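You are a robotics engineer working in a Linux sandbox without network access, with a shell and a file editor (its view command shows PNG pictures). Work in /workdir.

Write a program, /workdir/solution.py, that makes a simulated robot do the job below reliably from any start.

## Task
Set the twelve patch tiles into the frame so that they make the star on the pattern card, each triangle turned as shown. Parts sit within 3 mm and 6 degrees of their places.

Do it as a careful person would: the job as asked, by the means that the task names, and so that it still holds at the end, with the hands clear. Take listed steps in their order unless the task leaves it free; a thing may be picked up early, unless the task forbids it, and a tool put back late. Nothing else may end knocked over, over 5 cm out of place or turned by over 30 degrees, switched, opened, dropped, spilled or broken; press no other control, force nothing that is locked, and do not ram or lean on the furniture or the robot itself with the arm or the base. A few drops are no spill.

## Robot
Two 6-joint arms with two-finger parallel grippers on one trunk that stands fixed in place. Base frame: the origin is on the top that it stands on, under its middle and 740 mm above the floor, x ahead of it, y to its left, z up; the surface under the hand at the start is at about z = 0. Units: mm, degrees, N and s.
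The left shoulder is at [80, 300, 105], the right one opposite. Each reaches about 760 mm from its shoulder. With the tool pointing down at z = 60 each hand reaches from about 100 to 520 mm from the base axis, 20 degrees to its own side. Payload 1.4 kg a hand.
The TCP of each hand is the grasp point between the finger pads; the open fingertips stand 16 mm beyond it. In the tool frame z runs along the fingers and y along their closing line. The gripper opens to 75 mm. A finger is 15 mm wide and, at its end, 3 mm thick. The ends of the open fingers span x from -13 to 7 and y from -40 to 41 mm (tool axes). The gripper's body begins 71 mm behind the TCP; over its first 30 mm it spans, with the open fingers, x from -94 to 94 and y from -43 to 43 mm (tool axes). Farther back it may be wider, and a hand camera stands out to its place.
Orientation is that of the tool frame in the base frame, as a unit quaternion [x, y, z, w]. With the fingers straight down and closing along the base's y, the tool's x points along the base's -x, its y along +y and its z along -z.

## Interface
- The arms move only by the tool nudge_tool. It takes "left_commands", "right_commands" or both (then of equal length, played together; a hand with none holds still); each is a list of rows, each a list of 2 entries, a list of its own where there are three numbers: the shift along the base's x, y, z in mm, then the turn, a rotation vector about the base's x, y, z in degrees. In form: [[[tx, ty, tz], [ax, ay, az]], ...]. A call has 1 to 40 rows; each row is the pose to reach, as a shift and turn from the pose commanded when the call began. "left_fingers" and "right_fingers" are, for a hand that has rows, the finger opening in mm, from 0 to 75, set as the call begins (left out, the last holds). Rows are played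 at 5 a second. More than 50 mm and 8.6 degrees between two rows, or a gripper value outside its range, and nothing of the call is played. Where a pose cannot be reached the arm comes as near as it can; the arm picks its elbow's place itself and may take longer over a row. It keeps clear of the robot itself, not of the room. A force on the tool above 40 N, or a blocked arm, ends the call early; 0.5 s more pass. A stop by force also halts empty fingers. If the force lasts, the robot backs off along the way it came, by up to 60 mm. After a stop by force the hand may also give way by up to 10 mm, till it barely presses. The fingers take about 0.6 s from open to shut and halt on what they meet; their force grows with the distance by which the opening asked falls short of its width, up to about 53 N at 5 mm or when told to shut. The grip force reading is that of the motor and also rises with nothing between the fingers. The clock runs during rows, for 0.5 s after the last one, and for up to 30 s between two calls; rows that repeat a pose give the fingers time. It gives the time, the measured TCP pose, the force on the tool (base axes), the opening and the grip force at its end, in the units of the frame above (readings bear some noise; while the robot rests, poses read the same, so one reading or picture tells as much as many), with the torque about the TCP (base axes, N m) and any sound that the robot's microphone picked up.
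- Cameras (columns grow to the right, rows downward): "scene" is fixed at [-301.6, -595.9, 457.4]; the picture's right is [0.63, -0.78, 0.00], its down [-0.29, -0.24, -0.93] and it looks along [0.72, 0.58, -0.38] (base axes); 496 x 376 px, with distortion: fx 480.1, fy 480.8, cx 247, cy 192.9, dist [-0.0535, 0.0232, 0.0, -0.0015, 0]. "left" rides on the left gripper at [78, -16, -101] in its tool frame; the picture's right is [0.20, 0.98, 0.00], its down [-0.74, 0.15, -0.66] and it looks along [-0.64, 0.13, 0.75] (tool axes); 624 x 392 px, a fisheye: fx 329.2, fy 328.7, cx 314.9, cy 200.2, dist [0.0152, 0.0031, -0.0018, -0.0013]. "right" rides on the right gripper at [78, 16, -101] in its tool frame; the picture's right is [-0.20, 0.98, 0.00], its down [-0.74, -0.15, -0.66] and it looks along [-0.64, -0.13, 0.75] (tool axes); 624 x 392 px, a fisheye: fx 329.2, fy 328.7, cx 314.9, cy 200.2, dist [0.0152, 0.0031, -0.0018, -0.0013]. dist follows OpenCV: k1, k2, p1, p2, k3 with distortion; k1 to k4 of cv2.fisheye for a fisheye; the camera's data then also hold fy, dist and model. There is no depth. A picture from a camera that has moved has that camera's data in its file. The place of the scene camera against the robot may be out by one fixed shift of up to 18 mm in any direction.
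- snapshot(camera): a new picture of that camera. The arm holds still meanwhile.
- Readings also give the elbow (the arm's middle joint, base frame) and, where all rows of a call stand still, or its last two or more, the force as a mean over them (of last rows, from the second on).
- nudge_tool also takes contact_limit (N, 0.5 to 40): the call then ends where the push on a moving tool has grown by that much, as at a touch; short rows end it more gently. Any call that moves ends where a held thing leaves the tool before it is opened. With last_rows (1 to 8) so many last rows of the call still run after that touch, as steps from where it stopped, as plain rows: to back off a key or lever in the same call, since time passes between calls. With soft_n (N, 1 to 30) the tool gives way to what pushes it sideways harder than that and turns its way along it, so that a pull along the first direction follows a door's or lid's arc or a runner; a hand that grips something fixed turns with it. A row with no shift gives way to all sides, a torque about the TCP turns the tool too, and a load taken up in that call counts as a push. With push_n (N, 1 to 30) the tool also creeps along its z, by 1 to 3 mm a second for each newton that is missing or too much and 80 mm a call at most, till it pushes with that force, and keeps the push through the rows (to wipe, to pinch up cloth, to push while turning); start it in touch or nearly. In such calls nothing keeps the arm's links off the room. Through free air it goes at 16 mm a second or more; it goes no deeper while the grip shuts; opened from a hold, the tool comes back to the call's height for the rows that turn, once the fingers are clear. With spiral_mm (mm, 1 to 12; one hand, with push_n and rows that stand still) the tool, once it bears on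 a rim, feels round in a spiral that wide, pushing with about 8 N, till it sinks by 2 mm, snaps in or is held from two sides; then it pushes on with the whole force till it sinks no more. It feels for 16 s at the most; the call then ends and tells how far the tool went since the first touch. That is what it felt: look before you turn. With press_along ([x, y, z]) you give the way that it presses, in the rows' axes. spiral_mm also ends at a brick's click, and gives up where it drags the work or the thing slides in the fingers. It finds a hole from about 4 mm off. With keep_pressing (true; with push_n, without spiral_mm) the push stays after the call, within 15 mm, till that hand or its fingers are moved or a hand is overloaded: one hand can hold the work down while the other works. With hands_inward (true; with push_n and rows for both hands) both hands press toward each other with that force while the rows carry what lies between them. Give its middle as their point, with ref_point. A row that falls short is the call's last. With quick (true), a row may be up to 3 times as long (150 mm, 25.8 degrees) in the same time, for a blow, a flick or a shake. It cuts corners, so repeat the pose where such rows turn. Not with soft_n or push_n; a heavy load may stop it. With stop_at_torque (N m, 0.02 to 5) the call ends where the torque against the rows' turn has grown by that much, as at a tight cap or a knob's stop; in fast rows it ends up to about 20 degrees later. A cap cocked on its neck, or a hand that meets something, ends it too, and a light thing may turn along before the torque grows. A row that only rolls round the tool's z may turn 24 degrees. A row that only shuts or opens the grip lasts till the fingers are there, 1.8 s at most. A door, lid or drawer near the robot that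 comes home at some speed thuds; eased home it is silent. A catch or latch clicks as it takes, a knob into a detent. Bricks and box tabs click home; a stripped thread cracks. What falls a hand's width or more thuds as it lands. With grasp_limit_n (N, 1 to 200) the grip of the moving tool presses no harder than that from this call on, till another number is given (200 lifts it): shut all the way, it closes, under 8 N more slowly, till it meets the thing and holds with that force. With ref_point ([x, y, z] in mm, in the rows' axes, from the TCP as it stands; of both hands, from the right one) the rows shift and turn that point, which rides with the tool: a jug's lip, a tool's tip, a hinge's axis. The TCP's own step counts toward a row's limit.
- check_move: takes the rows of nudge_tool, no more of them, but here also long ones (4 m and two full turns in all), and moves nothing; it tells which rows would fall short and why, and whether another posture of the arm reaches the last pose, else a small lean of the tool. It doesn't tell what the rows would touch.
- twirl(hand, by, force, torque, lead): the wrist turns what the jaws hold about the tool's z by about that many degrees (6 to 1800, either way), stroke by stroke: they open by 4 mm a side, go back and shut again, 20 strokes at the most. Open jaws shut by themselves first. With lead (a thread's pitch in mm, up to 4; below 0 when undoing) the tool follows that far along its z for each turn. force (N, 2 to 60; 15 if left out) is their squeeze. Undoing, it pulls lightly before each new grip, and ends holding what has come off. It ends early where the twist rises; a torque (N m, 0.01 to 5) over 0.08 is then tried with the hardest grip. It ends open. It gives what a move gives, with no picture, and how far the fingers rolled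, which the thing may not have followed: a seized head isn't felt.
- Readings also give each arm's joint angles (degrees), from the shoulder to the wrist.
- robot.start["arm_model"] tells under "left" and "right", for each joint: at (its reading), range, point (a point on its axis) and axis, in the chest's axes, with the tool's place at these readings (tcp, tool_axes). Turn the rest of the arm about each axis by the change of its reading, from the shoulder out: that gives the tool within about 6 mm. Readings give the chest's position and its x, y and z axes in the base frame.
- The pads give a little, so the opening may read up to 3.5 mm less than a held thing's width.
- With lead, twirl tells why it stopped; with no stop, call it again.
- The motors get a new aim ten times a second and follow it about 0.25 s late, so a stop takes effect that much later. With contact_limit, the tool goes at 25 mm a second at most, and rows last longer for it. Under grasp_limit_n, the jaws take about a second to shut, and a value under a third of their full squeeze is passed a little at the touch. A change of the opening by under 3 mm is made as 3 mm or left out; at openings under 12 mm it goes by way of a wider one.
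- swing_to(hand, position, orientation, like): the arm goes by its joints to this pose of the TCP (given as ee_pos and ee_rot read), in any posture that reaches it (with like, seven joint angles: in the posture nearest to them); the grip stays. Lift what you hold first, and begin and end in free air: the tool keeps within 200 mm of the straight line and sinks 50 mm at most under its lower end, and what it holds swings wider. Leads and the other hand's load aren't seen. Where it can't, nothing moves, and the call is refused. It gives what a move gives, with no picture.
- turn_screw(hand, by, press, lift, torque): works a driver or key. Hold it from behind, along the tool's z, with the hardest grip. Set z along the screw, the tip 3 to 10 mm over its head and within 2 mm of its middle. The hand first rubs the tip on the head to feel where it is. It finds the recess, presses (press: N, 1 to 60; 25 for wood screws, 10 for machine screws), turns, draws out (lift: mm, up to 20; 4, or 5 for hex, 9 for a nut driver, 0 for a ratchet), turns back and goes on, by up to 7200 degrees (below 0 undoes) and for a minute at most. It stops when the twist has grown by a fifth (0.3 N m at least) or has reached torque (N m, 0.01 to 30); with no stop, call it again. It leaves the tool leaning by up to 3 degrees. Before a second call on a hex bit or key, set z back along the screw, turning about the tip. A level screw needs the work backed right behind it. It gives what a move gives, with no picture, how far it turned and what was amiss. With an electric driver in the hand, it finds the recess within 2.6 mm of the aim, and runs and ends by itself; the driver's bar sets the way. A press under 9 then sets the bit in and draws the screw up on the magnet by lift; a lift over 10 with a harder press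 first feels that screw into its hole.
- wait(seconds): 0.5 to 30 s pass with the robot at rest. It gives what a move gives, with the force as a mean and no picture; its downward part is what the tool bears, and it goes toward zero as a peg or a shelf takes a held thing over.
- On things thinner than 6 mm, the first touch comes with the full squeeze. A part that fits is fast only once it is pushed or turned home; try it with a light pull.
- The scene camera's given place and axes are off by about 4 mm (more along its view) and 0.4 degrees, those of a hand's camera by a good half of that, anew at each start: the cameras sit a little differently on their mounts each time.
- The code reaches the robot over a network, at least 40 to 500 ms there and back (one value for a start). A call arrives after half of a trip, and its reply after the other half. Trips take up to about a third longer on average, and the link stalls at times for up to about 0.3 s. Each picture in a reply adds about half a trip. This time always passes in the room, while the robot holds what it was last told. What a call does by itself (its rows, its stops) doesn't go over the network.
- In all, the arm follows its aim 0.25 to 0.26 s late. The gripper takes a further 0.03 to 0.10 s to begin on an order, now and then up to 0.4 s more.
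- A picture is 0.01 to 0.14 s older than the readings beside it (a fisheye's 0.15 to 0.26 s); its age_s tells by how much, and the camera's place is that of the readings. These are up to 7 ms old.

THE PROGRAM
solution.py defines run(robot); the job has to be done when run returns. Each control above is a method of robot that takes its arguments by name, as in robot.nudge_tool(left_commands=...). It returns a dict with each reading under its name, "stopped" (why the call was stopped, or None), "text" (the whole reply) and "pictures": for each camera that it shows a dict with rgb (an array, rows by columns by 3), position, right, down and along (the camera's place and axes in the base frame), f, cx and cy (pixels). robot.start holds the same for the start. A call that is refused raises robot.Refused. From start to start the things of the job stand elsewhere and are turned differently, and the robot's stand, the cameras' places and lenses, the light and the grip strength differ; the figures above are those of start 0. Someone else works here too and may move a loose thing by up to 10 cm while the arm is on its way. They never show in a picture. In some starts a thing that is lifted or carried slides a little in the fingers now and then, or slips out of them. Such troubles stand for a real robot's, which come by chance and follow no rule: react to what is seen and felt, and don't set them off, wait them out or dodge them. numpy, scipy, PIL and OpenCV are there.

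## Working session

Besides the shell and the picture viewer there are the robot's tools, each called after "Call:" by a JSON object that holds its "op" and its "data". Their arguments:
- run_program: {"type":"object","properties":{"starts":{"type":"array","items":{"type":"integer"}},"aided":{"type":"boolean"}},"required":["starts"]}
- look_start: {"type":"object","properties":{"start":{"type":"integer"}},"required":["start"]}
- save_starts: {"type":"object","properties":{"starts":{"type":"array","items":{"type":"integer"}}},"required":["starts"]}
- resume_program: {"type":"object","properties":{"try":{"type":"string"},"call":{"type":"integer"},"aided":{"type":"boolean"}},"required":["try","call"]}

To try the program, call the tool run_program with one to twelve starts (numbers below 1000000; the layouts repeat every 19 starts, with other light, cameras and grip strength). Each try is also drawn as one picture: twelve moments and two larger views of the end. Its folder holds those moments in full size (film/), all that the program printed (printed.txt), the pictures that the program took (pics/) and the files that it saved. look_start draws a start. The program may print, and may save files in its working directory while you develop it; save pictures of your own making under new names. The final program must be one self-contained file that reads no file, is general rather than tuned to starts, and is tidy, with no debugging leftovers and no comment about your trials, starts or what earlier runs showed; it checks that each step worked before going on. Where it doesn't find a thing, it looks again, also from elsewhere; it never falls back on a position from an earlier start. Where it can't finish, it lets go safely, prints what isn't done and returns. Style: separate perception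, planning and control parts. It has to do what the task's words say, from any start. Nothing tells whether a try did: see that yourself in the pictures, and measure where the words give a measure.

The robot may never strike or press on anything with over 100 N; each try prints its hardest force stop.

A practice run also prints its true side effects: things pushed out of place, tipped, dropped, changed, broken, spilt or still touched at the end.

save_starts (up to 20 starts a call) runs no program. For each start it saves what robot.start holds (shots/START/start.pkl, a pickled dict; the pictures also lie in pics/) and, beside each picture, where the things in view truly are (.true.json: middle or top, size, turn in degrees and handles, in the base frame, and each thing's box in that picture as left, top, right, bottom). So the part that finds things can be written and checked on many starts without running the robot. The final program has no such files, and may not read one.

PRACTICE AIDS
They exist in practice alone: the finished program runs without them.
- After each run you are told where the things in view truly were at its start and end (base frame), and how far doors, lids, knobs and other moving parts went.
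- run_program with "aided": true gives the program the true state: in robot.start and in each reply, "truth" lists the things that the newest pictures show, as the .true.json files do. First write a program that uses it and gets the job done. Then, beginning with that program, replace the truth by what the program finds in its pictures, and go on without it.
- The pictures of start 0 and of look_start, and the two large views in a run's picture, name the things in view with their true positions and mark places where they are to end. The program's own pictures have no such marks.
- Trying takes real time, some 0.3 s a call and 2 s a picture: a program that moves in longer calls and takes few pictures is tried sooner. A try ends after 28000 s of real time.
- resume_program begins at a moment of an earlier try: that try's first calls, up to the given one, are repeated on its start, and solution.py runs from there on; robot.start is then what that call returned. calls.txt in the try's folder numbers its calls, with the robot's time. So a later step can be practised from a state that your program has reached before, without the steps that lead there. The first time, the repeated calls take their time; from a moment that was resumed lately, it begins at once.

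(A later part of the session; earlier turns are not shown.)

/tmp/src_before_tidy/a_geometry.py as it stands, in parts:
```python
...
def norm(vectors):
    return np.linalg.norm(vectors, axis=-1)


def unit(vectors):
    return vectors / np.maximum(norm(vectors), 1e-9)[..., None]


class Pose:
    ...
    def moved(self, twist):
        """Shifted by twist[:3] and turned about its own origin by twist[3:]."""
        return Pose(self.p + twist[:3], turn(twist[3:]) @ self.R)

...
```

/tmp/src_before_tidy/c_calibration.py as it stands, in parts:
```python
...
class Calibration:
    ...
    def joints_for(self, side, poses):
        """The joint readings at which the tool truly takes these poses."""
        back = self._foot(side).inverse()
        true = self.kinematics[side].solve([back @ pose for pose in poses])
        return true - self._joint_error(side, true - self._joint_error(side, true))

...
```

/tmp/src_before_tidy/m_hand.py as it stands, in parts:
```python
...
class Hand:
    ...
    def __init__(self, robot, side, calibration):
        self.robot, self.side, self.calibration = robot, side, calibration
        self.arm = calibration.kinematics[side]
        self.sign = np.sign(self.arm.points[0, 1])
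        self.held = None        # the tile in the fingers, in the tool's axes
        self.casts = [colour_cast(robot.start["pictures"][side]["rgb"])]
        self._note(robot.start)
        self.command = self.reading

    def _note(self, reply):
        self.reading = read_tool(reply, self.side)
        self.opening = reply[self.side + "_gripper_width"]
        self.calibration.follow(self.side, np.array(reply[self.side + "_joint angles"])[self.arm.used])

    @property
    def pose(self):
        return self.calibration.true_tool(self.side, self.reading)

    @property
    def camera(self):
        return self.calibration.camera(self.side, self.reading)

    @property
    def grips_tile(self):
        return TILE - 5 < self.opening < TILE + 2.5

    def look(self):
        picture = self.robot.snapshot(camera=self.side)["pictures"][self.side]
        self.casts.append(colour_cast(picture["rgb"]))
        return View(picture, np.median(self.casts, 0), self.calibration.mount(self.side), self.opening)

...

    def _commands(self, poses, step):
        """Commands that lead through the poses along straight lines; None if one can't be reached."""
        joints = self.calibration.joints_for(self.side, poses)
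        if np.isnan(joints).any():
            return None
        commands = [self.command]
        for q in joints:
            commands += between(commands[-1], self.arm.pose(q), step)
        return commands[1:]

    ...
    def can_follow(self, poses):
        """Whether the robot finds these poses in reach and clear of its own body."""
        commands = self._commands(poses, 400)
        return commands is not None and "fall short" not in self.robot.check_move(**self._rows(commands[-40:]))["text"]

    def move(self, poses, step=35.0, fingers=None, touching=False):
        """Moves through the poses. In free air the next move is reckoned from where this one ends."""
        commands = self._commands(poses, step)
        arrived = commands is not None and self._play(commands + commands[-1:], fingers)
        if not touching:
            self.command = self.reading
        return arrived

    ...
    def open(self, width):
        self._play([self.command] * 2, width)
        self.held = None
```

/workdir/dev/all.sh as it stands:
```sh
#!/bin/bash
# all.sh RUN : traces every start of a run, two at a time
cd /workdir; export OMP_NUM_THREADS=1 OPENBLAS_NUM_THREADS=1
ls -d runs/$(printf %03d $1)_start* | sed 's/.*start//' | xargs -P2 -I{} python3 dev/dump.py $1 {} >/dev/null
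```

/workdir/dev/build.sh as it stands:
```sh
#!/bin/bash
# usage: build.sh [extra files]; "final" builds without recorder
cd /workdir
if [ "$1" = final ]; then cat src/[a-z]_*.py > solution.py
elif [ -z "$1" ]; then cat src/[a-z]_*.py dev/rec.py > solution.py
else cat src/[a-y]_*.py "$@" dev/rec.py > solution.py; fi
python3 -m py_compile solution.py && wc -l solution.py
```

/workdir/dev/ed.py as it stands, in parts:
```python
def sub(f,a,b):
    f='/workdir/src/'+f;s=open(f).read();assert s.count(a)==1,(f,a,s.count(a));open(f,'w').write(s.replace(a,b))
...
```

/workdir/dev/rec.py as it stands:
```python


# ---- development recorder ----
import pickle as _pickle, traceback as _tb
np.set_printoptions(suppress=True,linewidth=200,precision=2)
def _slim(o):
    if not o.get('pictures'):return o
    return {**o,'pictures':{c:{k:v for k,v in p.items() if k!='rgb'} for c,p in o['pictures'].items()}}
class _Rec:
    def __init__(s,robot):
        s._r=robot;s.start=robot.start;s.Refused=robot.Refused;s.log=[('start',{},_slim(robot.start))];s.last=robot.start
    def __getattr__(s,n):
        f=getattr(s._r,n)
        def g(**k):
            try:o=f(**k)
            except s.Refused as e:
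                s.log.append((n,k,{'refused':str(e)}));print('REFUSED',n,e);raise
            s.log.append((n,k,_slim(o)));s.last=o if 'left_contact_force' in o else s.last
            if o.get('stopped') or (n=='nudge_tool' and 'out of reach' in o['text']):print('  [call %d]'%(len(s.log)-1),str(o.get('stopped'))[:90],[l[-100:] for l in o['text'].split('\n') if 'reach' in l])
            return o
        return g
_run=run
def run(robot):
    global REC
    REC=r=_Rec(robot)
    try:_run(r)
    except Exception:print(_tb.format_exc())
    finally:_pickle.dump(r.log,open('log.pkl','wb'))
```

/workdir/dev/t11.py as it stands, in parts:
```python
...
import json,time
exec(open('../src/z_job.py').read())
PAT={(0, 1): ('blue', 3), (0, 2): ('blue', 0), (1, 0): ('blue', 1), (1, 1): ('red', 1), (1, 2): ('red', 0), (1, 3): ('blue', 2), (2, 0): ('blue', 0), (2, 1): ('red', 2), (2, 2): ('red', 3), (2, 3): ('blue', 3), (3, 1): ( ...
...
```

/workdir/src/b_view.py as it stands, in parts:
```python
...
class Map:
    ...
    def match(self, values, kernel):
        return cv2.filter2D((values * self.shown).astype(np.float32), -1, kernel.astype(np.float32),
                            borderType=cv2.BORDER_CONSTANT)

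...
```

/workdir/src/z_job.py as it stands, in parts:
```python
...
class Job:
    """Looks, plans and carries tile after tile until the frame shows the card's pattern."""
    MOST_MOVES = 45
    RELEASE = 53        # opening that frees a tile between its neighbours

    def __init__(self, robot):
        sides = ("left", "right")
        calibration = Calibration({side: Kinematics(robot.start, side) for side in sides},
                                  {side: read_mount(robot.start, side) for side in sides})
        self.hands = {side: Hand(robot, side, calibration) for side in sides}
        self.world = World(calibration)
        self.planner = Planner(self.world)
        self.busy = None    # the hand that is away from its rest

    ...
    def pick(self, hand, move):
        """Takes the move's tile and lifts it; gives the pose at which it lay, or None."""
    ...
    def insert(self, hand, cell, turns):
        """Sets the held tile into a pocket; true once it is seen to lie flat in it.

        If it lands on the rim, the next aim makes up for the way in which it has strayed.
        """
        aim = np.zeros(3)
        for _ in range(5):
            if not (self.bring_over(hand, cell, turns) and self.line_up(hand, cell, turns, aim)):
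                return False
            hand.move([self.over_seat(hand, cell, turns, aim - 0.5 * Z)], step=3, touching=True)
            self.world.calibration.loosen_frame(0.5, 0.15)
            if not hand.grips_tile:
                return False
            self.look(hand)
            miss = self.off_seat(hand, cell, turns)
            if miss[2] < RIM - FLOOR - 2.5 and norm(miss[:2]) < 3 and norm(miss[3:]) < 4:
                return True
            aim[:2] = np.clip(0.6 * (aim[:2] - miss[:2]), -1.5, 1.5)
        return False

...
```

```bash
cd /workdir && python3 - <<'E'
import pickle,numpy as np
np.set_printoptions(suppress=True,precision=1,linewidth=200)
L=pickle.load(open('runs/024_start61/log.pkl','rb'))
for i in list(range(111,119))+list(range(127,132)):
    n,k,o=L[i]
    rows=k.get('right_commands')
    print(i,n,len(rows) if rows else '',np.array(rows[0]).ravel() if rows else '',np.array(rows[-1]).ravel() if rows else '',k.get('right_fingers'))
    if n=='nudge_tool':print('    ->',o['right_ee_pos'],o['right_joint angles'],o['right_contact_force'])
    print('    ',[l[:420] for l in o['text'].split('\n') if 'reach' in l or 'short' in l])
E
```

```text
111 check_move 26 [ 0. -0. -0.  0.  0. -0.] [ -96.1 -408.9  -40.8   -1.5    0.   -82.5] None
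     ['every row is in reach']
112 nudge_tool 26 [ 0. -0. -0.  0.  0. -0.] [ -95.9 -408.5    5.7   -1.5    0.1  -82.5] 66.0
    -> [167.9, -342.3, 80.2] [-36.1, -29.1, 0.0, 136.3, 72.5, 90.0, 42.2] [1.1, 0.2, 0.4]
     []
113 snapshot    None
     []
114 nudge_tool 7 [-0.7 -0.4 -9.4  0.  -0.  -0.2] [ -2.1  -1.1 -46.4   0.1  -0.   -0.5] None
    -> [164.5, -343.8, 38.3] [-37.5, -28.4, 0.0, 145.5, 62.2, 90.0, 41.4] [0.3, -0.4, -0.4]
     ["right hand out of reach, approached as far as the arm can: row 6 (row 6: the arm would meet the robot's body; short by 4.0 mm and 0.0 degrees)"]
115 nudge_tool 2 [0. 0. 0. 0. 0. 0.] [0. 0. 0. 0. 0. 0.] 66.0
    -> [164.4, -343.8, 38.3] [-37.5, -28.4, 0.0, 145.5, 62.3, 90.0, 41.5] [0.1, -0.1, 0.4]
     []
116 nudge_tool 5 [0.4 0.1 9.9 0.1 0.1 0. ] [ 1.6  0.3 39.7  0.3  0.3  0.1] None
    -> [164.4, -343.7, 38.3] [-37.5, -28.4, 0.0, 145.5, 62.3, 90.0, 41.5] [-0.9, 0.3, 0.5]
     ["right hand out of reach, approached as far as the arm can: row 1 (row 1: the arm would meet the robot's body; short by 10.0 mm and 0.0 degrees)"]
117 snapshot    None
     []
118 check_move 6 [ 0.1  0.1 29.2  0.   0.   0. ] [  1.1   3.9  -3.3 -10.   -0.8   0. ] None
     ["right hand would fall short: row 1, 2, 3, 4, 5, 6 (row 1: the arm would meet the robot's body; short by 22.0 mm and 0.0 degrees; no clear posture reaches the last pose from here; it does with the tool turned by [-3.0, 14.0, -3.0] degrees about the base axes)"]
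127 check_move 17 [ 0.1  0.1 29.2  0.   0.   0. ] [10.4 -1.1 -4.2 16.5 22.6 88.3] None
     ["right hand would fall short: row 1 (row 1: the arm would meet the robot's body; short by 22.0 mm and 0.0 degrees; another posture of the arm reaches the last pose)"]
128 nudge_tool 14 [ 0.1  0.1 29.2  0.   0.   0. ] [121.3  -5.   75.8  -0.4   0.   73.5] None
    -> [165.0, -344.0, 38.9] [-37.6, -28.3, 0.0, 145.4, 62.3, 90.0, 41.4] [-0.5, 0.5, -1.0]
     ["right hand out of reach, approached as far as the arm can: row 1 (row 1: the arm would meet the robot's body; short by 28.0 mm and 0.0 degrees)"]
129 nudge_tool 14 [ 0.1  0.1 28.6  0.   0.   0. ] [120.7  -4.7  75.2  -0.4   0.   73.5] None
    -> [165.4, -344.1, 43.9] [-37.5, -28.7, 0.0, 144.4, 63.5, 90.0, 41.5] [0.6, 0.7, -1.0]
     ["right hand out of reach, approached as far as the arm can: row 1 (row 1: the arm would meet the robot's body; short by 24.0 mm and 0.0 degrees)"]
130 nudge_tool 14 [ 0.1  0.1 23.6  0.   0.  -0. ] [120.3  -4.6  70.2  -0.4   0.2  73.5] None
    -> [286.2, -350.4, 114.0] [-11.6, 0.2, 0.0, 106.8, 72.4, 89.7, -6.1] [-2.4, -0.5, -1.1]
     []
131 check_move    None
     ['every row is in reach']
```

```bash
cd /workdir && awk '$1>=160 && $1<=182' /tmp/trace_24_46.txt | cut -c1-220; awk '$1>=262 && $1<=290' /tmp/trace_24_58.txt | grep -v cannot| cut -c1-220; ls runs/024_start61/pics | sed -n '60,66p'
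```

```text
 161     look l 192_left [439.3  17.9  51.7] frame True 164/165 s1.1 seen 3 known 11 open 6 held[-3.3  0.5  5.4] rel[-2.7  0.1 11.3  0.1  0.8  0.1] F [ 3.5 -2.7  0.4]
 163     look l 194_left [441.5  17.7  51.7] frame True 171/172 s1.5 seen 3 known 11 open 6 held[-3.4  0.5  5.6] rel[-0.3 -0.1 11.3  0.  -0.1  0.1] F [-6.4  4.  -2.2]
 165     look l 196_left [441.6  17.8  45.7] frame True 120/121 s1.6 seen 3 known 11 open 6 held[-3.7  0.6  5.9] rel[ 0.4 -0.1  5.  -0.3 -0.8  0.1] F [ 3.1 -2.3  7.1]
 167     look l 199_left [441.9  17.9  75.1] frame True 169/169 s0.9 seen 2 known 11 open 6 held[-3.6  0.5  5.8] rel[ 0.7 -0.1 34.4  0.  -0.2 -0.2] F [ 0.3 -1.3  0.2]
 169     look l 201_left [440.4  18.7  51.2] frame True 159/160 s0.9 seen 3 known 11 open 6 held[-3.4  0.5  5.5] rel[-1.1  0.9 10.9  0.3  0.2 -0.2] F [ 4.4 -2.8  0.6]
 171     look l 203_left [441.5  18.1  45.6] frame True 122/122 s1.4 seen 3 known 11 open 6 held[-3.8  0.6  6. ] rel[ 0.3  0.2  4.8 -0.2 -0.3  0.1] F [ 2.9 -1.7  7.2]
 171   insert False
 171   lay_down
 176     look l 209_left [343.  185.7  72.8] frame True 218/232 s1.1 seen 3 known 12 open 6  F [-3.   0.5 -1.1]
 177 MOVE left blue [446.7 203.1  26.6] yaw 172 tilt 0.6 None -> (3, 2) 1 pitch 10
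 179     look l 212_left [435.6 202.9  79.9] frame True 161/162 s1.3 seen 2 known 12 open 6  F [-2.7 -0.2 -1.6]
 181     look l 214_left [441.6 204.1  33.4] frame True 102/104 s0.9 seen 2 known 12 open 6  F [-0.9  0.2  1.5]
 182     shut 43.1
 264 MOVE right blue [ 189.7 -305.8   25.5] yaw -86 tilt 20.1 None -> None 0 pitch 19
 266     look r 306_right [ 183.7 -322.4   77.9] frame False 0/0 seen 1 known 12 open 2  F [ 3.  -2.1  2.3]
 270     look r 310_right [ 184.2 -309.9   79.8] frame False 0/0 seen 1 known 12 open 2  F [-1.3  0.7 -1.3]
 270   pick False
 277 MOVE right blue [ 188.9 -302.8   26. ] yaw -86 tilt 19.7 None -> None 0 pitch 28
 279     look r 320_right [ 181.  -329.6   80.9] frame False 0/0 seen 1 known 12 open 2  F [ 0.7 -0.6  0.4]
 281     look r 322_right [ 186.7 -306.8   37.8] frame False 0/0 seen 1 known 12 open 2  F [-0.9  0.   0.8]
 283     shut 44.0
 284   pick True
 284   lay_down
 289     look r 330_right [ 282.7 -177.2   75.4] frame True 106/106 s1.5 seen 1 known 12 open 2  F [ 0.8  0.  -0.8]
 290 MOVE right blue [ 283.8 -174.7   26.4] yaw -86 tilt 1.0 None -> (0, 1) 3 pitch 0
083_right.png
089_right.json
089_right.png
092_right.json
092_right.png
094_right.json
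094_right.png
```

```bash
cd /workdir && awk '$1>=125 && $1<=160' /tmp/trace_24_46.txt | cut -c1-200; awk '$1>=183 && $1<=200' /tmp/trace_24_46.txt | cut -c1-200; python3 - <<'E'
import pickle,numpy as np
np.set_printoptions(suppress=True,precision=1,linewidth=200)
L=pickle.load(open('runs/024_start46/log.pkl','rb'))
for i in range(160,172):
    n,k,o=L[i]
    rows=k.get('left_commands')
    if n=='nudge_tool':print(i,len(rows),np.array(rows[-1]).ravel(),'->',o['left_ee_pos'],o['left_contact_force'],o['left_wrist_torque'])
E
```

```text
 126     look r 153_right [267.7 -47.7  71.5] frame True 308/335 s1.2 seen 4 known 12 open 6  F [-0.6  0.1 -1.4]
 128 MOVE left blue [341.9 173.3  26.8] yaw 7 tilt 3.8 None -> (3, 2) 1 pitch 10
 130     look l 158_left [342.  192.4  77.6] frame True 216/246 s1.6 seen 4 known 12 open 6  F [-0.2  0.2  0.4]
 132     look l 160_left [345.8 184.4  34.9] frame True 148/184 s1.2 seen 2 known 12 open 6  F [-0.4  0.4  1.3]
 134     shut 43.1
 135   pick True
 137     look l 166_left [442.8  15.3  75.7] frame True 168/169 s0.9 seen 2 known 11 open 6 held[-3.7  0.4  5.9] rel[ 1.3 -1.9 34.8  0.4  0.6 -0.4] F [-4.5  3.3 -1.7]
 139     look l 168_left [439.8  18.   50.8] frame True 162/162 s1.9 seen 3 known 11 open 6 held[-3.3  0.4  5.5] rel[-2.   0.8 10.3  0.4  0.2 -0.1] F [ 3.5 -3.1  0.1]
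 141     look l 170_left [441.3  16.9  52.7] frame True 171/172 s1.2 seen 3 known 11 open 6 held[-3.3  0.4  5.5] rel[-0.6 -0.4 12.3  0.1 -0.2 -0. ] F [-2.1  0.7 -0.7]
 143     look l 173_left [442.6  16.8  45.8] frame True 119/121 s1.5 seen 3 known 11 open 6 held[-3.2  0.4  5.5] rel[ 0.6 -0.8  5.3 -0.5 -0.   0.1] F [ 3.8 -3.7  7.4]
 145     look l 175_left [442.8  17.3  75.8] frame True 169/170 s0.5 seen 2 known 11 open 6 held[-3.5  0.4  5.8] rel[ 1.2 -0.3 35.  -0.2  0.1  0.1] F [-4.3  3.4 -2.2]
 147     look l 177_left [440.7  19.8  51.6] frame True 161/161 s1.4 seen 3 known 11 open 6 held[-3.4  0.4  5.6] rel[-1.   2.4 11.1  0.4  0.1  0.3] F [-1.1  1.2 -0.5]
 149     look l 179_left [442.2  19.   52.5] frame True 168/169 s1.0 seen 3 known 11 open 6 held[-3.4  0.4  5.6] rel[ 0.5  1.5 12.   0.1 -0.3  0. ] F [-1.3  1.6 -1. ]
 151     look l 181_left [442.3  17.9  45.9] frame True 122/122 s1.3 seen 3 known 11 open 6 held[-3.5  0.4  5.7] rel[ 0.6  0.3  5.2 -0.3 -0.3 -0. ] F [ 5.6 -3.4  7.3]
 153     look l 183_left [443.1  17.4  75.8] frame True 168/169 s0.9 seen 2 known 11 open 6 held[-3.7  0.5  6. ] rel[ 1.5 -0.1 35.  -0.2 -0.2 -0.1] F [-2.6  2.7 -1.2]
 155     look l 186_left [440.7  17.5  51.8] frame True 160/161 s1.0 seen 3 known 11 open 6 held[-3.5  0.5  5.7] rel[-1.1  0.1 11.1  0.3  0.5 -0.1] F [-1.9  2.4 -1.8]
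 157     look l 188_left [441.6  17.   45.9] frame True 122/122 s1.1 seen 3 known 11 open 6 held[-3.9  0.6  6.2] rel[ 0.2 -0.4  4.9 -0.4 -0.9  0.1] F [ 4.8 -2.4  8.2]
 159     look l 190_left [440.8  16.9  75.8] frame True 169/170 s1.7 seen 2 known 11 open 6 held[-3.6  0.5  5.8] rel[-0.7 -0.8 35.1 -0.1  0.3  0.1] F [ 2.9 -1.7 -0.3]
 183   pick True
 185     look l 219_left [446.9  27.   79.4] frame True 216/232 s2.1 seen 4 known 11 open 6 held[-4.6  0.3  7.8] rel[ 1.9  1.5 36.9 -0.3 -0.1  0. ] F [-5.3  3.9 -1.2]
 187     look l 221_left [445.8  27.6  53.7] frame True 180/188 s1.5 seen 4 known 11 open 6 held[-4.4  0.4  7.7] rel[ 1.   2.2 11.2  0.6  0.4 -0.1] F [ 5.  -4.1  0.8]
 189     look l 223_left [445.4  25.1  53.7] frame True 186/195 s1.3 seen 4 known 11 open 6 held[-4.5  0.4  7.7] rel[ 0.6 -0.4 11.3 -0.3 -0.  -0.3] F [ 4.  -2.3  1.4]
 191     look l 225_left [444.4  25.6  45.8] frame True 172/174 s0.9 seen 4 known 11 open 6 held[-4.4  0.4  7.6] rel[-0.3  0.4  3.5 -0.3 -0.1  0.1] F [ 4.2 -2.6  6.1]
 191   insert True
 194     look l 228_left [447.   24.9  74.3] frame True 228/248 s0.8 seen 5 known 12 open 5  F [-3.   2.5 -1.1]
 195 MOVE left blue [281.5 250.8  26.5] yaw -72 tilt 2.2 None -> (2, 3) 3 pitch 0
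 197     look l 232_left [280.9 250.1  78.3] frame True 99/114 s0.9 seen 3 known 12 open 5  F [ 2.3 -2.5  0.9]
 199     look l 234_left [282.9 261.8  34. ] frame False 0/9 seen 3 known 12 open 5  F [0.1 0.4 1.1]
 200     shut 42.8
160 4 [  0.1   1.2 -23.6   0.1  -0.4  -0.1] -> [430.5, 10.7, 49.7] [3.5, -2.7, 0.4] [0.01, 0.03, 0.0]
162 2 [ 2.1  0.2  0.3 -0.1 -0.8 -0.1] -> [433.5, 10.3, 50.3] [-6.4, 4.0, -2.2] [-0.02, -0.02, 0.01]
164 5 [ -0.2   0.4 -11.8  -0.    0.1  -0.1] -> [432.7, 10.4, 42.5] [3.1, -2.3, 7.1] [0.18, 0.06, 0.04]
166 5 [-0.7 -0.4 34.7  0.1  0.5 -0. ] -> [433.1, 9.7, 73.0] [0.3, -1.3, 0.2] [-0.03, -0.03, 0.03]
168 4 [ -1.3   0.4 -22.9  -0.1   0.1   0.2] -> [431.3, 10.4, 49.3] [4.4, -2.8, 0.6] [0.01, -0.03, -0.01]
170 5 [  0.6  -0.7 -11.4  -0.3  -0.2   0.2] -> [432.5, 10.4, 42.5] [2.9, -1.7, 7.2] [0.16, 0.06, 0.01]
```

```bash
cd /workdir && ls /tmp/trace_* | wc -l && cat > dev/t45.py <<'E'
import glob,re,pickle,numpy as np
np.set_printoptions(suppress=True,precision=2,linewidth=200)
rows=[];n=0
for f in sorted(glob.glob('/tmp/trace_*_*.txt')):
    run,start=re.findall(r'\d+',f)
    if int(run)<13:continue
    d=glob.glob('runs/%03d_start%s'%(int(run),start))
    if not d:continue
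    L=pickle.load(open(d[0]+'/log.pkl','rb'))
    seq=[]
    for l in open(f):
        m=re.match(r'\s*(\d+)\s+look (\w) .*rel\[(.*?)\]',l)
        if m:
            i=int(m[1]);rel=np.array(m[3].split(),float);side='left' if m[2]=='l' else 'right'
            nn,k,o=L[i-1]
            if nn!='nudge_tool':continue
            r=k[side+'_commands']
            if rel[2]<9 and len(r)>2 and abs(r[0][0][2])<3.2 and r[-1][0][2]<-6:
                seq.append((rel,np.array(o[side+'_contact_force']),np.array(o[side+'_wrist_torque']),i,side));n+=1
        if 'insert ' in l:
            if len(seq)>1:
                print(run,start,l.split()[-1])
                for rel,F,T,i,side in seq:print('   ',i,side[0],rel[:3],'F',F,'T',T)
            seq=[]
print(n)
E
python3 dev/t45.py | tail -90
```

```text
64
13 32 True
    207 l [ 0.7 -1.1  5.5] F [ 0.1 -3.   5.3] T [ 0.06 -0.12  0.02]
    213 l [-0.4  0.9  0.9] F [-3.5  4.  -1.2] T [-0.09 -0.04  0.  ]
14 3 True
    150 r [0.2 0.1 4.5] F [4.7 1.  9.5] T [-0.24  0.13  0.07]
    158 r [0.5 0.5 0.5] F [-1.8 -0.1 -0.4] T [0.01 0.01 0.  ]
15 22 True
    196 l [1.7 0.5 7.2] F [ 2.4 -2.3 11.6] T [-0.24 -0.32  0.01]
    204 l [-0.2 -0.3  0.5] F [-0.5  0.5  2.1] T [-0.06 -0.02  0.06]
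21 4 True
    420 r [ 0.8 -0.2  5.7] F [-6.3  0.6 11.3] T [-0.31 -0.07 -0.14]
    426 r [ 0.7 -0.9  0.6] F [-0.7 -1.8  2.9] T [-0.01  0.08 -0.04]
21 9 True
    330 r [0.5 0.3 5.1] F [-6.6 -2.2 14.1] T [-0.06 -0.29 -0.09]
    336 r [ 0.8 -1.1  0.3] F [-2.  -2.1  1.4] T [-0.01  0.01 -0.06]
21 9 True
    371 l [-1.  -1.5  7.1] F [ 1.1 -0.4  9.8] T [-0.17 -0.1  -0.07]
    377 l [1.1 0.9 5.7] F [ 2.  -2.5  9.3] T [0.23 0.07 0.08]
    383 l [-0.   0.9  2.1] F [ 3.6 -3.8  6.9] T [0.03 0.21 0.03]
22 1 True
    65 r [-0.4 -1.   6. ] F [ 0.4  3.2 11.2] T [-0.2  -0.17 -0.02]
    71 r [1.3 0.3 0.2] F [ 0.3 -0.4  3.7] T [-0.04  0.03  0.02]
23 42 True
    75 r [0.1 0.2 5.7] F [ 1.5 -3.5 14.6] T [0.26 0.39 0.13]
    83 r [ 0.5 -0.5  0.8] F [1.3 0.9 6.1] T [-0.17  0.15 -0.01]
24 41 True
    121 r [ 0.3 -1.1  4.6] F [ 8.2  2.5 12. ] T [-0.22  0.12  0.11]
    127 r [-0.   0.8  4.6] F [ 7.8  2.1 13.5] T [-0.19  0.13  0.13]
    133 r [-0.1  0.1  4.3] F [ 7.   2.6 11.4] T [-0.24  0.08  0.12]
    139 r [ 0.4  0.1 -0.2] F [-0.7 -0.1  2.5] T [-0.01 -0.08  0.03]
24 46 False
    143 l [ 0.6 -0.8  5.3] F [ 3.8 -3.7  7.4] T [0.23 0.08 0.04]
    151 l [0.6 0.3 5.2] F [ 5.6 -3.4  7.3] T [ 0.2   0.05 -0.02]
    157 l [ 0.2 -0.4  4.9] F [ 4.8 -2.4  8.2] T [ 0.19  0.11 -0.02]
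    165 l [ 0.4 -0.1  5. ] F [ 3.1 -2.3  7.1] T [0.18 0.06 0.04]
    171 l [0.3 0.2 4.8] F [ 2.9 -1.7  7.2] T [0.16 0.06 0.01]
24 58 True
    208 l [ 0.3 -1.7 -0.4] F [ 2.2 -3.3  5.5] T [-0.04  0.09  0.02]
    216 l [ 1.1  0.2 -0.1] F [ 0.1 -0.9  0.3] T [ 0.05  0.01 -0.02]
24 58 True
    337 l [-0.3 -1.1  4.9] F [ 0.7  1.9 13.9] T [ 0.1  -0.02 -0.04]
    345 l [0.3 0.6 0.1] F [ 1.5 -1.3  6.2] T [ 0.13 -0.11 -0.03]
24 61 True
    185 l [ 1.6 -0.9  4.8] F [-2.   0.5  5.6] T [-0.08 -0.1  -0.05]
    195 l [-0.3 -0.1  5.7] F [ 1.3 -1.9  9.6] T [0.17 0.21 0.01]
    201 l [-0.5  0.3  5.3] F [ 1.8 -2.4 13.1] T [0.25 0.27 0.  ]
    207 l [ 0.9 -0.5  1.3] F [ 0.8 -2.   6.5] T [0.15 0.1  0.01]
586
```

```bash
cd /workdir && cp -r src /tmp/src_before_torque && PYTHONPATH=dev python3 - <<'E'
from ed import *
sub('m_hand.py','''        self.held = None        # the tile in the fingers, in the tool's axes
''','''        self.held = None        # the tile in the fingers, in the tool's axes
        self.cornered = False   # the last move was halted before the robot's own body
''')
sub('m_hand.py','''        self.opening = reply[self.side + "_gripper_width"]
''','''        self.opening = reply[self.side + "_gripper_width"]
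        self.torque = np.array(reply[self.side + "_wrist_torque"])
''')
sub('m_hand.py','''    def look(self):
''','''    @property
    def borne_side(self):
        """The level direction in which something pushes the tool up, as its torque tells; shorter if that is faint."""
        return np.cross(Z, self.torque) / max(norm(self.torque[:2]), 0.2)

    def look(self):
''')
sub('m_hand.py','''    def _commands(self, poses, step):
        """Commands that lead through the poses along straight lines; None if one can't be reached."""
        joints = self.calibration.joints_for(self.side, poses)
''','''    def _way_out(self):
        """A cornered hand first leans its wrist away from the arm's foot."""
        out = unit((self.pose.p - self.arm.points[0]) * [1, 1, 0])
        return [self.pose.moved(np.r_[3 * (out + Z), 6 * np.cross(Z, out)])] if self.cornered else []

    def _commands(self, poses, step):
        """Commands that lead through the poses along straight lines; None if one can't be reached."""
        joints = self.calibration.joints_for(self.side, self._way_out() + poses)
''')
sub('m_hand.py','''                self.command = self.reading
                return False
''','''                self.command, self.cornered = self.reading, "robot's body" in reply["text"]
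                return False
''')
sub('m_hand.py','''        commands = self._commands(poses, step)
        arrived = commands''','''        commands, self.cornered = self._commands(poses, step), False
        arrived = commands''')
sub('z_job.py','''        If it lands on the rim, the next aim makes up for the way in which it has strayed.
        """
        aim = np.zeros(3)
''','''        If it lands on the rim, the next aim makes up for the way in which it has strayed, and
        moves away from the side on which the rim is felt unless the picture explains the touch.
        """
        aim = centre = np.zeros(3)
''')
sub('z_job.py','''            aim[:2] = np.clip(0.6 * (aim[:2] - miss[:2]), -1.5, 1.5)
''','''            landed, side = miss[:3] * [1, 1, 0], hand.borne_side
            centre = centre - side * np.clip(self.LEEWAY - (landed - centre) @ unit(side), 0, 1)
            aim = centre + np.clip(0.5 * (aim - landed), -1, 1)
''')
sub('z_job.py','''    RELEASE = 53        # opening that frees a tile between its neighbours
''','''    RELEASE = 53        # opening that frees a tile between its neighbours
    LEEWAY = 1.5        # a tile finds into its pocket from so far off
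''')
E
cat > dev/e8.py <<'E'


# experiment: resumed in a cornered pose; rise as pick() would
def run(robot):
    import pickle
    d = '/workdir/runs/024_start61'
    now = robot.start
    first = pickle.load(open(d + '/log.pkl', 'rb'))[0][2]
    for c, p in first['pictures'].items():
        p['rgb'] = cv2.imread(d + '/pics/000_%s.png' % c)[..., ::-1]
    robot.start = first
    job = Job(robot)
    hand = job.hands['right']
    hand._note(now); hand.command = hand.reading; hand.cornered = True
    print(hand.pose.p)
    above = hand.pose.moved(np.array([1.6, 0.3, 39.7, 0.3, 0.3, 0.1]))
    print(hand.can_follow([above]))
    print(hand.move([above], step=12), hand.pose.p, hand.cornered)
E
dev/build.sh src/z_job.py dev/e8.py
```

```text
1688 solution.py
```

Call:
{"op": "resume_program", "data": {"try": "024_start61", "call": 115, "aided": true}}

```text
start 61: the program ran to its end; ended at 195 s after 2 calls; force stops 0; side effects: none; picture: runs/025_start61/film.png
truly, at the start (base frame, mm): red patch tile middle [380.0, -165.0, 18.0], turned -83.0 degrees; blue patch tile middle [455.0, -275.0, 16.0], turned 124.0 degrees; blue patch tile middle [393.0, 220.0, 18.0], turned 166.0 degrees; red patch tile middle [205.0, 360.0, 18.0], turned 75.0 degrees; blue patch tile middle [182.0, 289.0, 18.0], turned -114.0 degrees; blue patch tile middle [279.0, -142.0, 18.0], turned -83.0 degrees; red patch tile middle [453.0, 333.0, 17.0], turned -28.0 degrees; blue patch tile middle [170.0, -143.0, 18.0], turned -106.0 degrees; blue patch tile middle [170.0, -345.0, 18.0], turned -83.0 degrees; red patch tile middle [302.0, -263.0, 18.0], turned 108.0 degrees; blue patch tile middle [381.0, 407.0, 18.0], turned -153.0 degrees; blue patch tile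 middle [276.0, 357.0, 18.0], turned -20.0 degrees; patch frame middle [295.0, 30.0, 23.0], turned -90.0 degrees; purple work board middle [295.0, 30.0, 4.0], turned -90.0 degrees; star pattern card middle [571.0, -12.0, 133.0], turned -89.0 degrees
truly, at the end (base frame, mm): blue patch tile middle [325.0, -60.0, 28.0], turned -180.0 degrees; blue patch tile middle [393.0, 220.0, 18.0], turned 166.0 degrees; red patch tile middle [205.0, 360.0, 18.0], turned 75.0 degrees; blue patch tile middle [182.0, 289.0, 18.0], turned -114.0 degrees; blue patch tile middle [385.0, 0.0, 28.0], turned 0.0 degrees; red patch tile middle [453.0, 333.0, 17.0], turned -28.0 degrees; blue patch tile middle [265.0, -60.0, 28.0], turned -90.0 degrees; blue patch tile middle [170.0, -345.0, 18.0], turned -82.0 degrees; red patch tile middle [325.0, 60.0, 28.0], turned 90.0 degrees; blue patch tile middle [381.0, 407.0, 18.0], turned -153.0 degrees; blue patch tile middle [276.0, 357.0, 18.0], turned -20.0 degrees; patch frame middle [295.0, 30.0, 23.0], turned -90.0 degrees; purple work board middle [295.0, 30.0, 4.0], turned -90.0 degrees
[ 164.5 -343.8   38.5]
True
True [ 166.6 -343.9   76.2] False
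```

```bash
cd /workdir && cat > dev/e9.py <<'E'


# experiment: every pocket is believed to be 2 mm from where it is
_rng, _bias, _tries = np.random.default_rng(5), np.zeros(3), []
_off, _over, _insert, _line = Job.off_seat, Job.over_seat, Job.insert, Job.line_up
Job.off_seat = lambda self, *a: _off(self, *a) - np.r_[_bias, 0, 0, 0]
Job.over_seat = lambda self, h, c, t, s: _over(self, h, c, t, s + _bias)
def _counting(self, hand, cell, turns, aim):
    _tries.append(aim[:2].round(1).tolist())
    return _line(self, hand, cell, turns, aim)
def _biased(self, *a):
    global _bias
    w = _rng.uniform(0, 2 * np.pi)
    _bias = 2.0 * np.array([np.cos(w), np.sin(w), 0])
    _tries.clear()
    r = _insert(self, *a)
    print(_bias[:2].round(1), r, _tries[1:])
    return r
Job.line_up, Job.insert = _counting, _biased
E
dev/build.sh src/z_job.py dev/e9.py
```

```text
1689 solution.py
```

Call:
{"op": "run_program", "data": {"starts": [46,41,33], "aided": true}}

```text
start 46: the program ran to its end; ended at 543 s after 319 calls; force stops 0; side effects: none; picture: runs/026_start46/film.png
truly, at the start (base frame, mm): red patch tile middle [467.0, -227.0, 18.0], turned -101.0 degrees; blue patch tile middle [463.0, -367.0, 18.0], turned -49.0 degrees; blue patch tile middle [442.0, 194.0, 18.0], turned -11.0 degrees; red patch tile middle [260.0, 324.0, 18.0], turned 98.0 degrees; blue patch tile middle [280.0, 253.0, 18.0], turned 107.0 degrees; blue patch tile middle [300.0, -235.0, 18.0], turned -162.0 degrees; red patch tile middle [341.0, 345.0, 18.0], turned 78.0 degrees; blue patch tile middle [363.0, -379.0, 18.0], turned 162.0 degrees; blue patch tile middle [247.0, -376.0, 18.0], turned 61.0 degrees; red patch tile middle [218.0, -283.0,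 18.0], turned -156.0 degrees; blue patch tile middle [340.0, 175.0, 18.0], turned -173.0 degrees; blue patch tile middle [445.0, 359.0, 18.0], turned 11.0 degrees; teal work board middle [300.0, -365.0, -118.0], turned -90.0 degrees; patch frame middle [345.0, -20.0, 23.0], turned -90.0 degrees; purple work board middle [345.0, -20.0, 4.0], turned -90.0 degrees; star pattern card middle [640.0, -32.0, 133.0], turned -90.0 degrees
truly, at the end (base frame, mm): red patch tile middle [374.0, -50.0, 28.0], turned 0.0 degrees; blue patch tile middle [435.0, -50.0, 28.0], turned 0.0 degrees; blue patch tile middle [435.0, 10.0, 28.0], turned -90.0 degrees; red patch tile middle [315.0, 10.0, 28.0], turned -179.0 degrees; blue patch tile middle [375.0, 70.0, 28.0], turned 90.0 degrees; blue patch tile middle [375.0, -110.0, 28.0], turned -180.0 degrees; red patch tile middle [375.0, 10.0, 28.0], turned 90.0 degrees; blue patch tile middle [255.0, -50.0, 28.0], turned 90.0 degrees; blue patch tile middle [315.0, -110.0, 28.0], turned -90.0 degrees; red patch tile middle [315.0, -50.0, 28.0], turned -90.0 degrees; blue patch tile middle [254.0, 10.0, 28.0], turned 180.0 degrees; blue patch tile middle [315.0, 70.0, 28.0], turned 0.0 degrees; teal work board middle [300.0, -365.0, -118.0], turned -90.0 degrees; patch frame middle [345.0, -20.0, 23.0], turned -90.0 degrees; purple work board middle [345.0, -20.0, 4.0], turned -90.0 degrees
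[ 0.7 -1.9] True []
[ 0.7 -1.9] True []
[-2.  -0.2] True []
[-0.4  1.9] True [[0.3, -1.0], [-0.1, -1.9]]
[1.9 0.7] True []
[-1.5  1.3] True []
[-1.7  1.1] False [[0.7, -0.7], [0.3, -1.6], [0.3, -1.9], [0.1, -0.9]]
[1.9 0.6] True []
[1.9 0.6] True [[-0.8, 0.6]]
[ 2. -0.] True []
[-1.2 -1.6] True []
[0.2 2. ] True []
[-1.8  0.8] True []
All twelve tiles sit in the frame as the card shows.

start 41: the program ran to its end; ended at 753 s after 390 calls; force stops 0; side effects: none; picture: runs/026_start41/film.png
truly, at the start (base frame, mm): red patch tile middle [435.0, -249.0, 18.0], turned 115.0 degrees; blue patch tile middle [437.0, -396.0, 18.0], turned 132.0 degrees; blue patch tile middle [380.0, 125.0, 18.0], turned -179.0 degrees; red patch tile middle [442.0, 297.0, 18.0], turned 78.0 degrees; blue patch tile middle [282.0, 294.0, 18.0], turned 58.0 degrees; blue patch tile middle [306.0, -353.0, 18.0], turned 155.0 degrees; red patch tile middle [364.0, 240.0, 18.0], turned -105.0 degrees; blue patch tile middle [352.0, -446.0, 18.0], turned 27.0 degrees; blue patch tile middle [233.0, -389.0, 18.0], turned -68.0 degrees; red patch tile middle [170.0, -238.0, 18.0], turned -97.0 degrees; blue patch tile middle [202.0, 267.0, 18.0], turned -8.0 degrees; label feeder middle [281.0, 260.0, -84.0], turned -90.0 degrees; patch frame middle [295.0, -70.0, 23.0], turned -90.0 degrees; purple work board middle [295.0, -70.0, 4.0], turned -90.0 degrees; star pattern card middle [582.0, -38.0, 133.0], turned -91.0 degrees; grooved post middle [406.0, 306.0, -278.0], turned -95.0 degrees
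truly, at the end (base frame, mm): red patch tile middle [324.0, -100.0, 28.0], turned 0.0 degrees; blue patch tile middle [385.0, -41.0, 28.0], turned -90.0 degrees; blue patch tile middle [205.0, -100.0, 28.0], turned 90.0 degrees; red patch tile middle [324.0, -41.0, 28.0], turned 90.0 degrees; blue patch tile middle [204.0, -40.0, 28.0], turned 180.0 degrees; blue patch tile middle [265.0, -160.0, 28.0], turned -90.0 degrees; red patch tile middle [265.0, -40.0, 28.0], turned 180.0 degrees; blue patch tile middle [324.0, -160.0, 28.0], turned 180.0 degrees; blue patch tile middle [385.0, -100.0, 28.0], turned 0.0 degrees; red patch tile middle [265.0, -100.0, 28.0], turned -90.0 degrees; blue patch tile middle [264.0, 20.0, 28.0], turned 0.0 degrees; blue patch tile middle [324.0, 20.0, 28.0], turned 90.0 degrees; label feeder middle [281.0, 260.0, -84.0], turned -90.0 degrees; patch frame middle [294.0, -70.0, 23.0], turned -90.0 degrees; purple work board middle [295.0, -70.0, 4.0], turned -90.0 degrees; grooved post middle [321.0, 304.0, -278.0], turned -82.0 degrees
[ 0.7 -1.9] True [[0.9, 0.6]]
[ 0.7 -1.9] True []
[-2.  -0.2] True []
[-0.4  1.9] True [[0.5, -1.1]]
[1.9 0.7] True [[-0.7, 0.3]]
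[-1.5  1.3] False [[0.2, 1.2], [0.5, 2.2], [-0.3, 1.8], [-1.3, 2.4]]
[-1.7  1.1] False [[-0.7, -0.8], [-0.6, 0.8], [0.2, 2.0], [-0.4, 0.9]]
[1.9 0.6] True []
[1.9 0.6] True [[-1.1, -0.3]]
[ 2. -0.] True [[-1.0, -0.6]]
[-1.2 -1.6] True [[-0.7, 0.8]]
[0.2 2. ] True []
[-1.8  0.8] True []
[ 2.  -0.3] True [[-0.5, -1.1]]
All twelve tiles sit in the frame as the card shows.

start 33: the program ran to its end; ended at 509 s after 284 calls; force stops 0; side effects: none; picture: runs/026_start33/film.png
truly, at the start (base frame, mm): red patch tile middle [489.0, -190.0, 18.0], turned -74.0 degrees; blue patch tile middle [443.0, -325.0, 18.0], turned 114.0 degrees; blue patch tile middle [468.0, 211.0, 18.0], turned -11.0 degrees; red patch tile middle [360.0, 237.0, 18.0], turned -41.0 degrees; blue patch tile middle [393.0, 388.0, 18.0], turned -143.0 degrees; blue patch tile middle [409.0, -192.0, 18.0], turned 90.0 degrees; red patch tile middle [477.0, 374.0, 18.0], turned 68.0 degrees; blue patch tile middle [301.0, -152.0, 18.0], turned -114.0 degrees; blue patch tile middle [283.0, -251.0, 18.0], turned -50.0 degrees; red patch tile middle [368.0, -339.0, 18.0], turned 77.0 degrees; blue patch tile middle [250.0, 225.0, 18.0], turned -94.0 degrees; blue patch tile middle [322.0, 385.0, 18.0], turned 13.0 degrees; pin box middle [395.0, -315.0, -105.0], turned -96.0 degrees; teal work board middle [300.0, -315.0, -118.0], turned -90.0 degrees; patch frame middle [345.0, 30.0, 23.0], turned -90.0 degrees; purple work board middle [345.0, 30.0, 4.0], turned -90.0 degrees
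truly, at the end (base frame, mm): red patch tile middle [375.0, 0.0, 28.0], turned 0.0 degrees; blue patch tile middle [375.0, -60.0, 28.0], turned -180.0 degrees; blue patch tile middle [435.0, 0.0, 28.0], turned 0.0 degrees; red patch tile middle [315.0, 60.0, 28.0], turned -180.0 degrees; blue patch tile middle [375.0, 120.0, 28.0], turned 90.0 degrees; blue patch tile middle [255.0, 60.0, 28.0], turned -180.0 degrees; red patch tile middle [376.0, 60.0, 28.0], turned 90.0 degrees; blue patch tile middle [315.0, -60.0, 28.0], turned -90.0 degrees; blue patch tile middle [255.0, 0.0, 28.0], turned 90.0 degrees; red patch tile middle [315.0, 0.0, 28.0], turned -90.0 degrees; blue patch tile middle [435.0, 60.0, 28.0], turned -90.0 degrees; blue patch tile middle [315.0, 120.0, 28.0], turned 0.0 degrees; teal work board middle [300.0, -315.0, -118.0], turned -90.0 degrees; pin box middle [395.0, -315.0, -105.0], turned -96.0 degrees; patch frame middle [345.0, 30.0, 23.0], turned -90.0 degrees; purple work board middle [345.0, 30.0, 4.0], turned -90.0 degrees
[ 0.7 -1.9] True [[0.2, 0.1]]
[ 0.7 -1.9] True [[0.4, -0.2], [0.9, 1.3]]
[-2.  -0.2] True []
[-0.4  1.9] True [[0.5, -1.0]]
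[1.9 0.7] True []
[-1.5  1.3] True []
[-1.7  1.1] True []
[1.9 0.6] True [[-0.7, -0.9]]
[1.9 0.6] True []
[ 2. -0.] True [[-0.9, -0.9]]
[-1.2 -1.6] True []
[0.2 2. ] True []
All twelve tiles sit in the frame as the card shows.
```

```bash
cd /workdir && dev/all.sh 26; cat > dev/t46.py <<'E'
import glob,re,pickle,numpy as np
np.set_printoptions(suppress=True,precision=1,linewidth=200,sign='+',floatmode='fixed')
out=[]
for f in sorted(glob.glob('/tmp/trace_26_*.txt')):
    run,start=re.findall(r'\d+',f)
    d=glob.glob('runs/%03d_start%s'%(int(run),start))
    L=pickle.load(open(d[0]+'/log.pkl','rb'))
    seq=[]
    for l in open(f):
        m=re.match(r'\s*(\d+)\s+look (\w) .*rel\[(.*?)\]',l)
        if m:
            i=int(m[1]);rel=np.array(m[3].split(),float);side='left' if m[2]=='l' else 'right'
            nn,k,o=L[i-1]
            if nn!='nudge_tool':continue
            r=k[side+'_commands']
            if rel[2]<9 and len(r)>2 and abs(r[0][0][2])<3.2 and r[-1][0][2]<-6:
                seq.append((rel,np.array(o[side+'_contact_force']),np.array(o[side+'_wrist_torque']),i,side))
        if 'insert ' in l:
            out.append(seq)
            if len(seq)>1:
                print(start,l.split()[-1],end=' ')
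                for rel,F,T,i,side in seq:print(side[0],rel[:3],np.array([-T[1],T[0]])*10 if rel[2]>4 else 'in',end=' | ')
                print()
            seq=[]
print(sum(len(s) for s in out))
E
python3 dev/t46.py; tail -3 /tmp/trace_26_41.txt | cut -c1-100
```

```text
33 True r [+1.2 -0.6 +5.4] [-1.0 -1.5] | r [+0.7 -1.3 +1.0] in | 
33 True r [+1.1 +0.5 +4.9] [-1.5 -2.1] | r [+1.1 -2.6 +6.4] [-2.5 -2.2] | r [+1.1 -0.6 +0.1] in | 
33 True r [-0.1 +2.3 +6.6] [-2.5 +3.4] | r [+0.3 +0.7 +0.9] in | 
33 True l [+2.8 +0.9 +6.9] [+1.0 +2.6] | l [+0.1 -0.8 +0.4] in | 
33 True l [+2.6 +0.1 +6.9] [+2.8 +3.6] | l [+1.1 -0.7 -0.5] in | 
41 True r [+0.7 -2.4 +6.7] [-1.8 -0.8] | r [+1.2 -0.2 +0.4] in | 
41 True r [-0.3 +2.5 +6.6] [-1.4 +2.1] | r [+0.4 +0.9 -0.4] in | 
41 True r [+1.3 -0.0 +4.9] [+5.0 +0.1] | r [+0.6 +0.3 +0.2] in | 
41 False r [-1.6 +0.8 +5.9] [-0.5 -2.5] | r [-1.0 +1.3 +5.7] [-1.1 -1.8] | r [-1.2 +3.5 +6.0] [+2.5 -0.4] | r [-1.2 +2.8 +6.1] [+1.6 -1.2] | r [-2.7 +4.2 +6.5] [+4.2 +2.3] | 
41 False r [-0.7 +2.7 +5.9] [+2.1 +0.4] | r [-0.3 +0.1 +4.2] [-2.1 -2.6] | r [-1.7 +1.4 +5.7] [-0.1 -2.1] | r [-0.8 +3.0 +6.5] [+1.8 +3.4] | r [-2.0 +1.9 +5.9] [-1.2 -2.1] | 
41 True l [+2.3 +0.7 +7.7] [+4.3 +1.4] | l [+0.3 +1.0 +0.5] in | 
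41 True l [+2.5 +0.5 +6.9] [+2.5 +1.3] | l [+0.8 -0.6 +1.0] in | 
41 True l [-0.6 -2.4 +6.0] [+3.8 -3.2] | l [-0.7 -0.7 +1.3] in | 
41 True l [+2.0 +0.5 +6.1] [+1.4 +2.0] | l [+0.6 -1.3 +0.1] in | 
46 True r [-0.5 +2.9 +6.9] [-1.9 +4.5] | r [-0.3 +1.8 +7.1] [+2.5 +4.5] | r [+0.2 -0.6 +0.3] in | 
46 False l [-1.8 +1.1 +6.9] [-1.5 +1.9] | l [+0.1 +0.2 +5.0] [-0.5 +1.8] | l [+0.1 +0.4 +5.1] [-0.3 -0.5] | l [+0.3 -1.1 +5.0] [+0.1 -1.1] | l [-1.6 +0.2 +6.6] [-2.0 +2.4] | 
46 True l [+2.6 -0.2 +6.8] [+1.9 -1.0] | l [+1.3 +0.7 +3.0] in | 
67
 386     look r 435_right [262.5 -83.8  91.5] frame True 134/134 s0.6 seen 9 known 12 open 0  F [-2.
 389     look l 439_left [355.8  -5.8  92.8] frame True 100/100 s1.0 seen 9 known 12 open 0  F [ 1.2
 389   inspect True
```

```bash
cd /workdir && cat > solution.py <<'E'
import numpy as np
np.set_printoptions(suppress=True,precision=2)
def run(robot):
    S='left'
    def show(tag,o):print(tag,o[S+'_ee_pos'],o[S+'_contact_force'],o[S+'_wrist_torque'],o[S+'_gripper_width'])
    def truth():
        o=robot.snapshot(camera=S)
        p=np.array(o[S+'_ee_pos']) if S+'_ee_pos' in o else np.array(robot.start[S+'_ee_pos'])
        for t in o['truth']:
            if 'tile' in str(t) and np.linalg.norm(np.array(t.get('middle',[0,0,0]))[:2]-p[:2])<30:print('   ',{k:v for k,v in t.items() if k!='box'})
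    show('start',robot.start);truth()
    def go(tag,rows,**k):
        o=robot.nudge_tool(**{S+'_commands':rows},**k);show(tag,o);return o
    z=[[0,0,0],[0,0,0]]
    go('wiggle',[[[0,0,0],[0,0,2]]]*2+[[[0,0,0],[0,0,-2]]]*2+[z]*2);truth()
    go('side',[[[0,-1.5,0],[0,0,0]]]*2+[[[1.5,0,0],[0,0,0]]]*2+[[[0,1.5,0],[0,0,0]]]*2+[[[-1.5,0,0],[0,0,0]]]*2+[z]*2);truth()
    go('push',[[[0,0,-3],[0,0,0]]]*2);truth()
    go('open',[z]*2,left_fingers=53);truth()
E
```

```text
(no output)
```

Call:
{"op": "resume_program", "data": {"try": "024_start46", "call": 164, "aided": true}}

```text
start 46: the program ran to its end; ended at 279 s after 9 calls; force stops 0; side effects: star frame is still touched; star blue10 is still touched; picture: runs/027_start46/film.png
truly, at the start (base frame, mm): red patch tile middle [467.0, -227.0, 18.0], turned -101.0 degrees; blue patch tile middle [463.0, -367.0, 18.0], turned -49.0 degrees; blue patch tile middle [442.0, 194.0, 18.0], turned -11.0 degrees; red patch tile middle [260.0, 324.0, 18.0], turned 98.0 degrees; blue patch tile middle [280.0, 253.0, 18.0], turned 107.0 degrees; blue patch tile middle [300.0, -235.0, 18.0], turned -162.0 degrees; red patch tile middle [341.0, 345.0, 18.0], turned 78.0 degrees; blue patch tile middle [363.0, -379.0, 18.0], turned 162.0 degrees; blue patch tile middle [247.0, -376.0, 18.0], turned 61.0 degrees; red patch tile middle [218.0, -283.0, 18.0], turned -156.0 degrees; blue patch tile middle [340.0, 175.0, 18.0], turned -173.0 degrees; blue patch tile middle [445.0, 359.0, 18.0], turned 11.0 degrees; teal work board middle [300.0, -365.0, -118.0], turned -90.0 degrees; patch frame middle [345.0, -20.0, 23.0], turned -90.0 degrees; purple work board middle [345.0, -20.0, 4.0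], turned -90.0 degrees; star pattern card middle [640.0, -32.0, 133.0], turned -90.0 degrees
truly, at the end (base frame, mm): red patch tile middle [375.0, -50.0, 28.0], turned 0.0 degrees; blue patch tile middle [435.0, -50.0, 28.0], turned 0.0 degrees; blue patch tile middle [442.0, 194.0, 18.0], turned -11.0 degrees; red patch tile middle [260.0, 324.0, 18.0], turned 98.0 degrees; blue patch tile middle [280.0, 253.0, 18.0], turned 107.0 degrees; blue patch tile middle [315.0, -110.0, 28.0], turned -90.0 degrees; red patch tile middle [341.0, 345.0, 18.0], turned 78.0 degrees; blue patch tile middle [375.0, -109.0, 28.0], turned 180.0 degrees; blue patch tile middle [255.0, -50.0, 28.0], turned 90.0 degrees; red patch tile middle [315.0, -50.0, 28.0], turned -90.0 degrees; blue patch tile middle [435.0, 9.0, 28.0], turned -90.0 degrees; blue patch tile middle [445.0, 359.0, 18.0], turned 11.0 degrees; patch frame middle [345.0, -20.0, 23.0], turned -90.0 degrees; purple work board middle [345.0, -20.0, 4.0], turned -90.0 degrees; star pattern card middle [640.0, -32.0, 133.0], turned -90.0 degrees; teal work board middle [300.0, -365.0, -118.0], turned -90.0 degrees
start [432.9, 10.2, 42.5] [3.3, -3.8, 6.2] [0.16, 0.06, 0.04] 43.0
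wiggle [433.1, 10.0, 42.3] [-2.5, 1.1, 4.9] [0.08, 0.03, -0.03] 43.0
side [433.0, 9.8, 42.5] [-4.1, 2.4, 3.4] [0.07, -0.01, -0.01] 43.0
push [432.5, 9.4, 42.0] [-1.1, 0.9, 8.1] [0.18, 0.05, -0.03] 43.0
open [433.5, 7.2, 42.2] [-1.7, 0.4, 8.2] [0.2, 0.05, 0.02] 52.9
```

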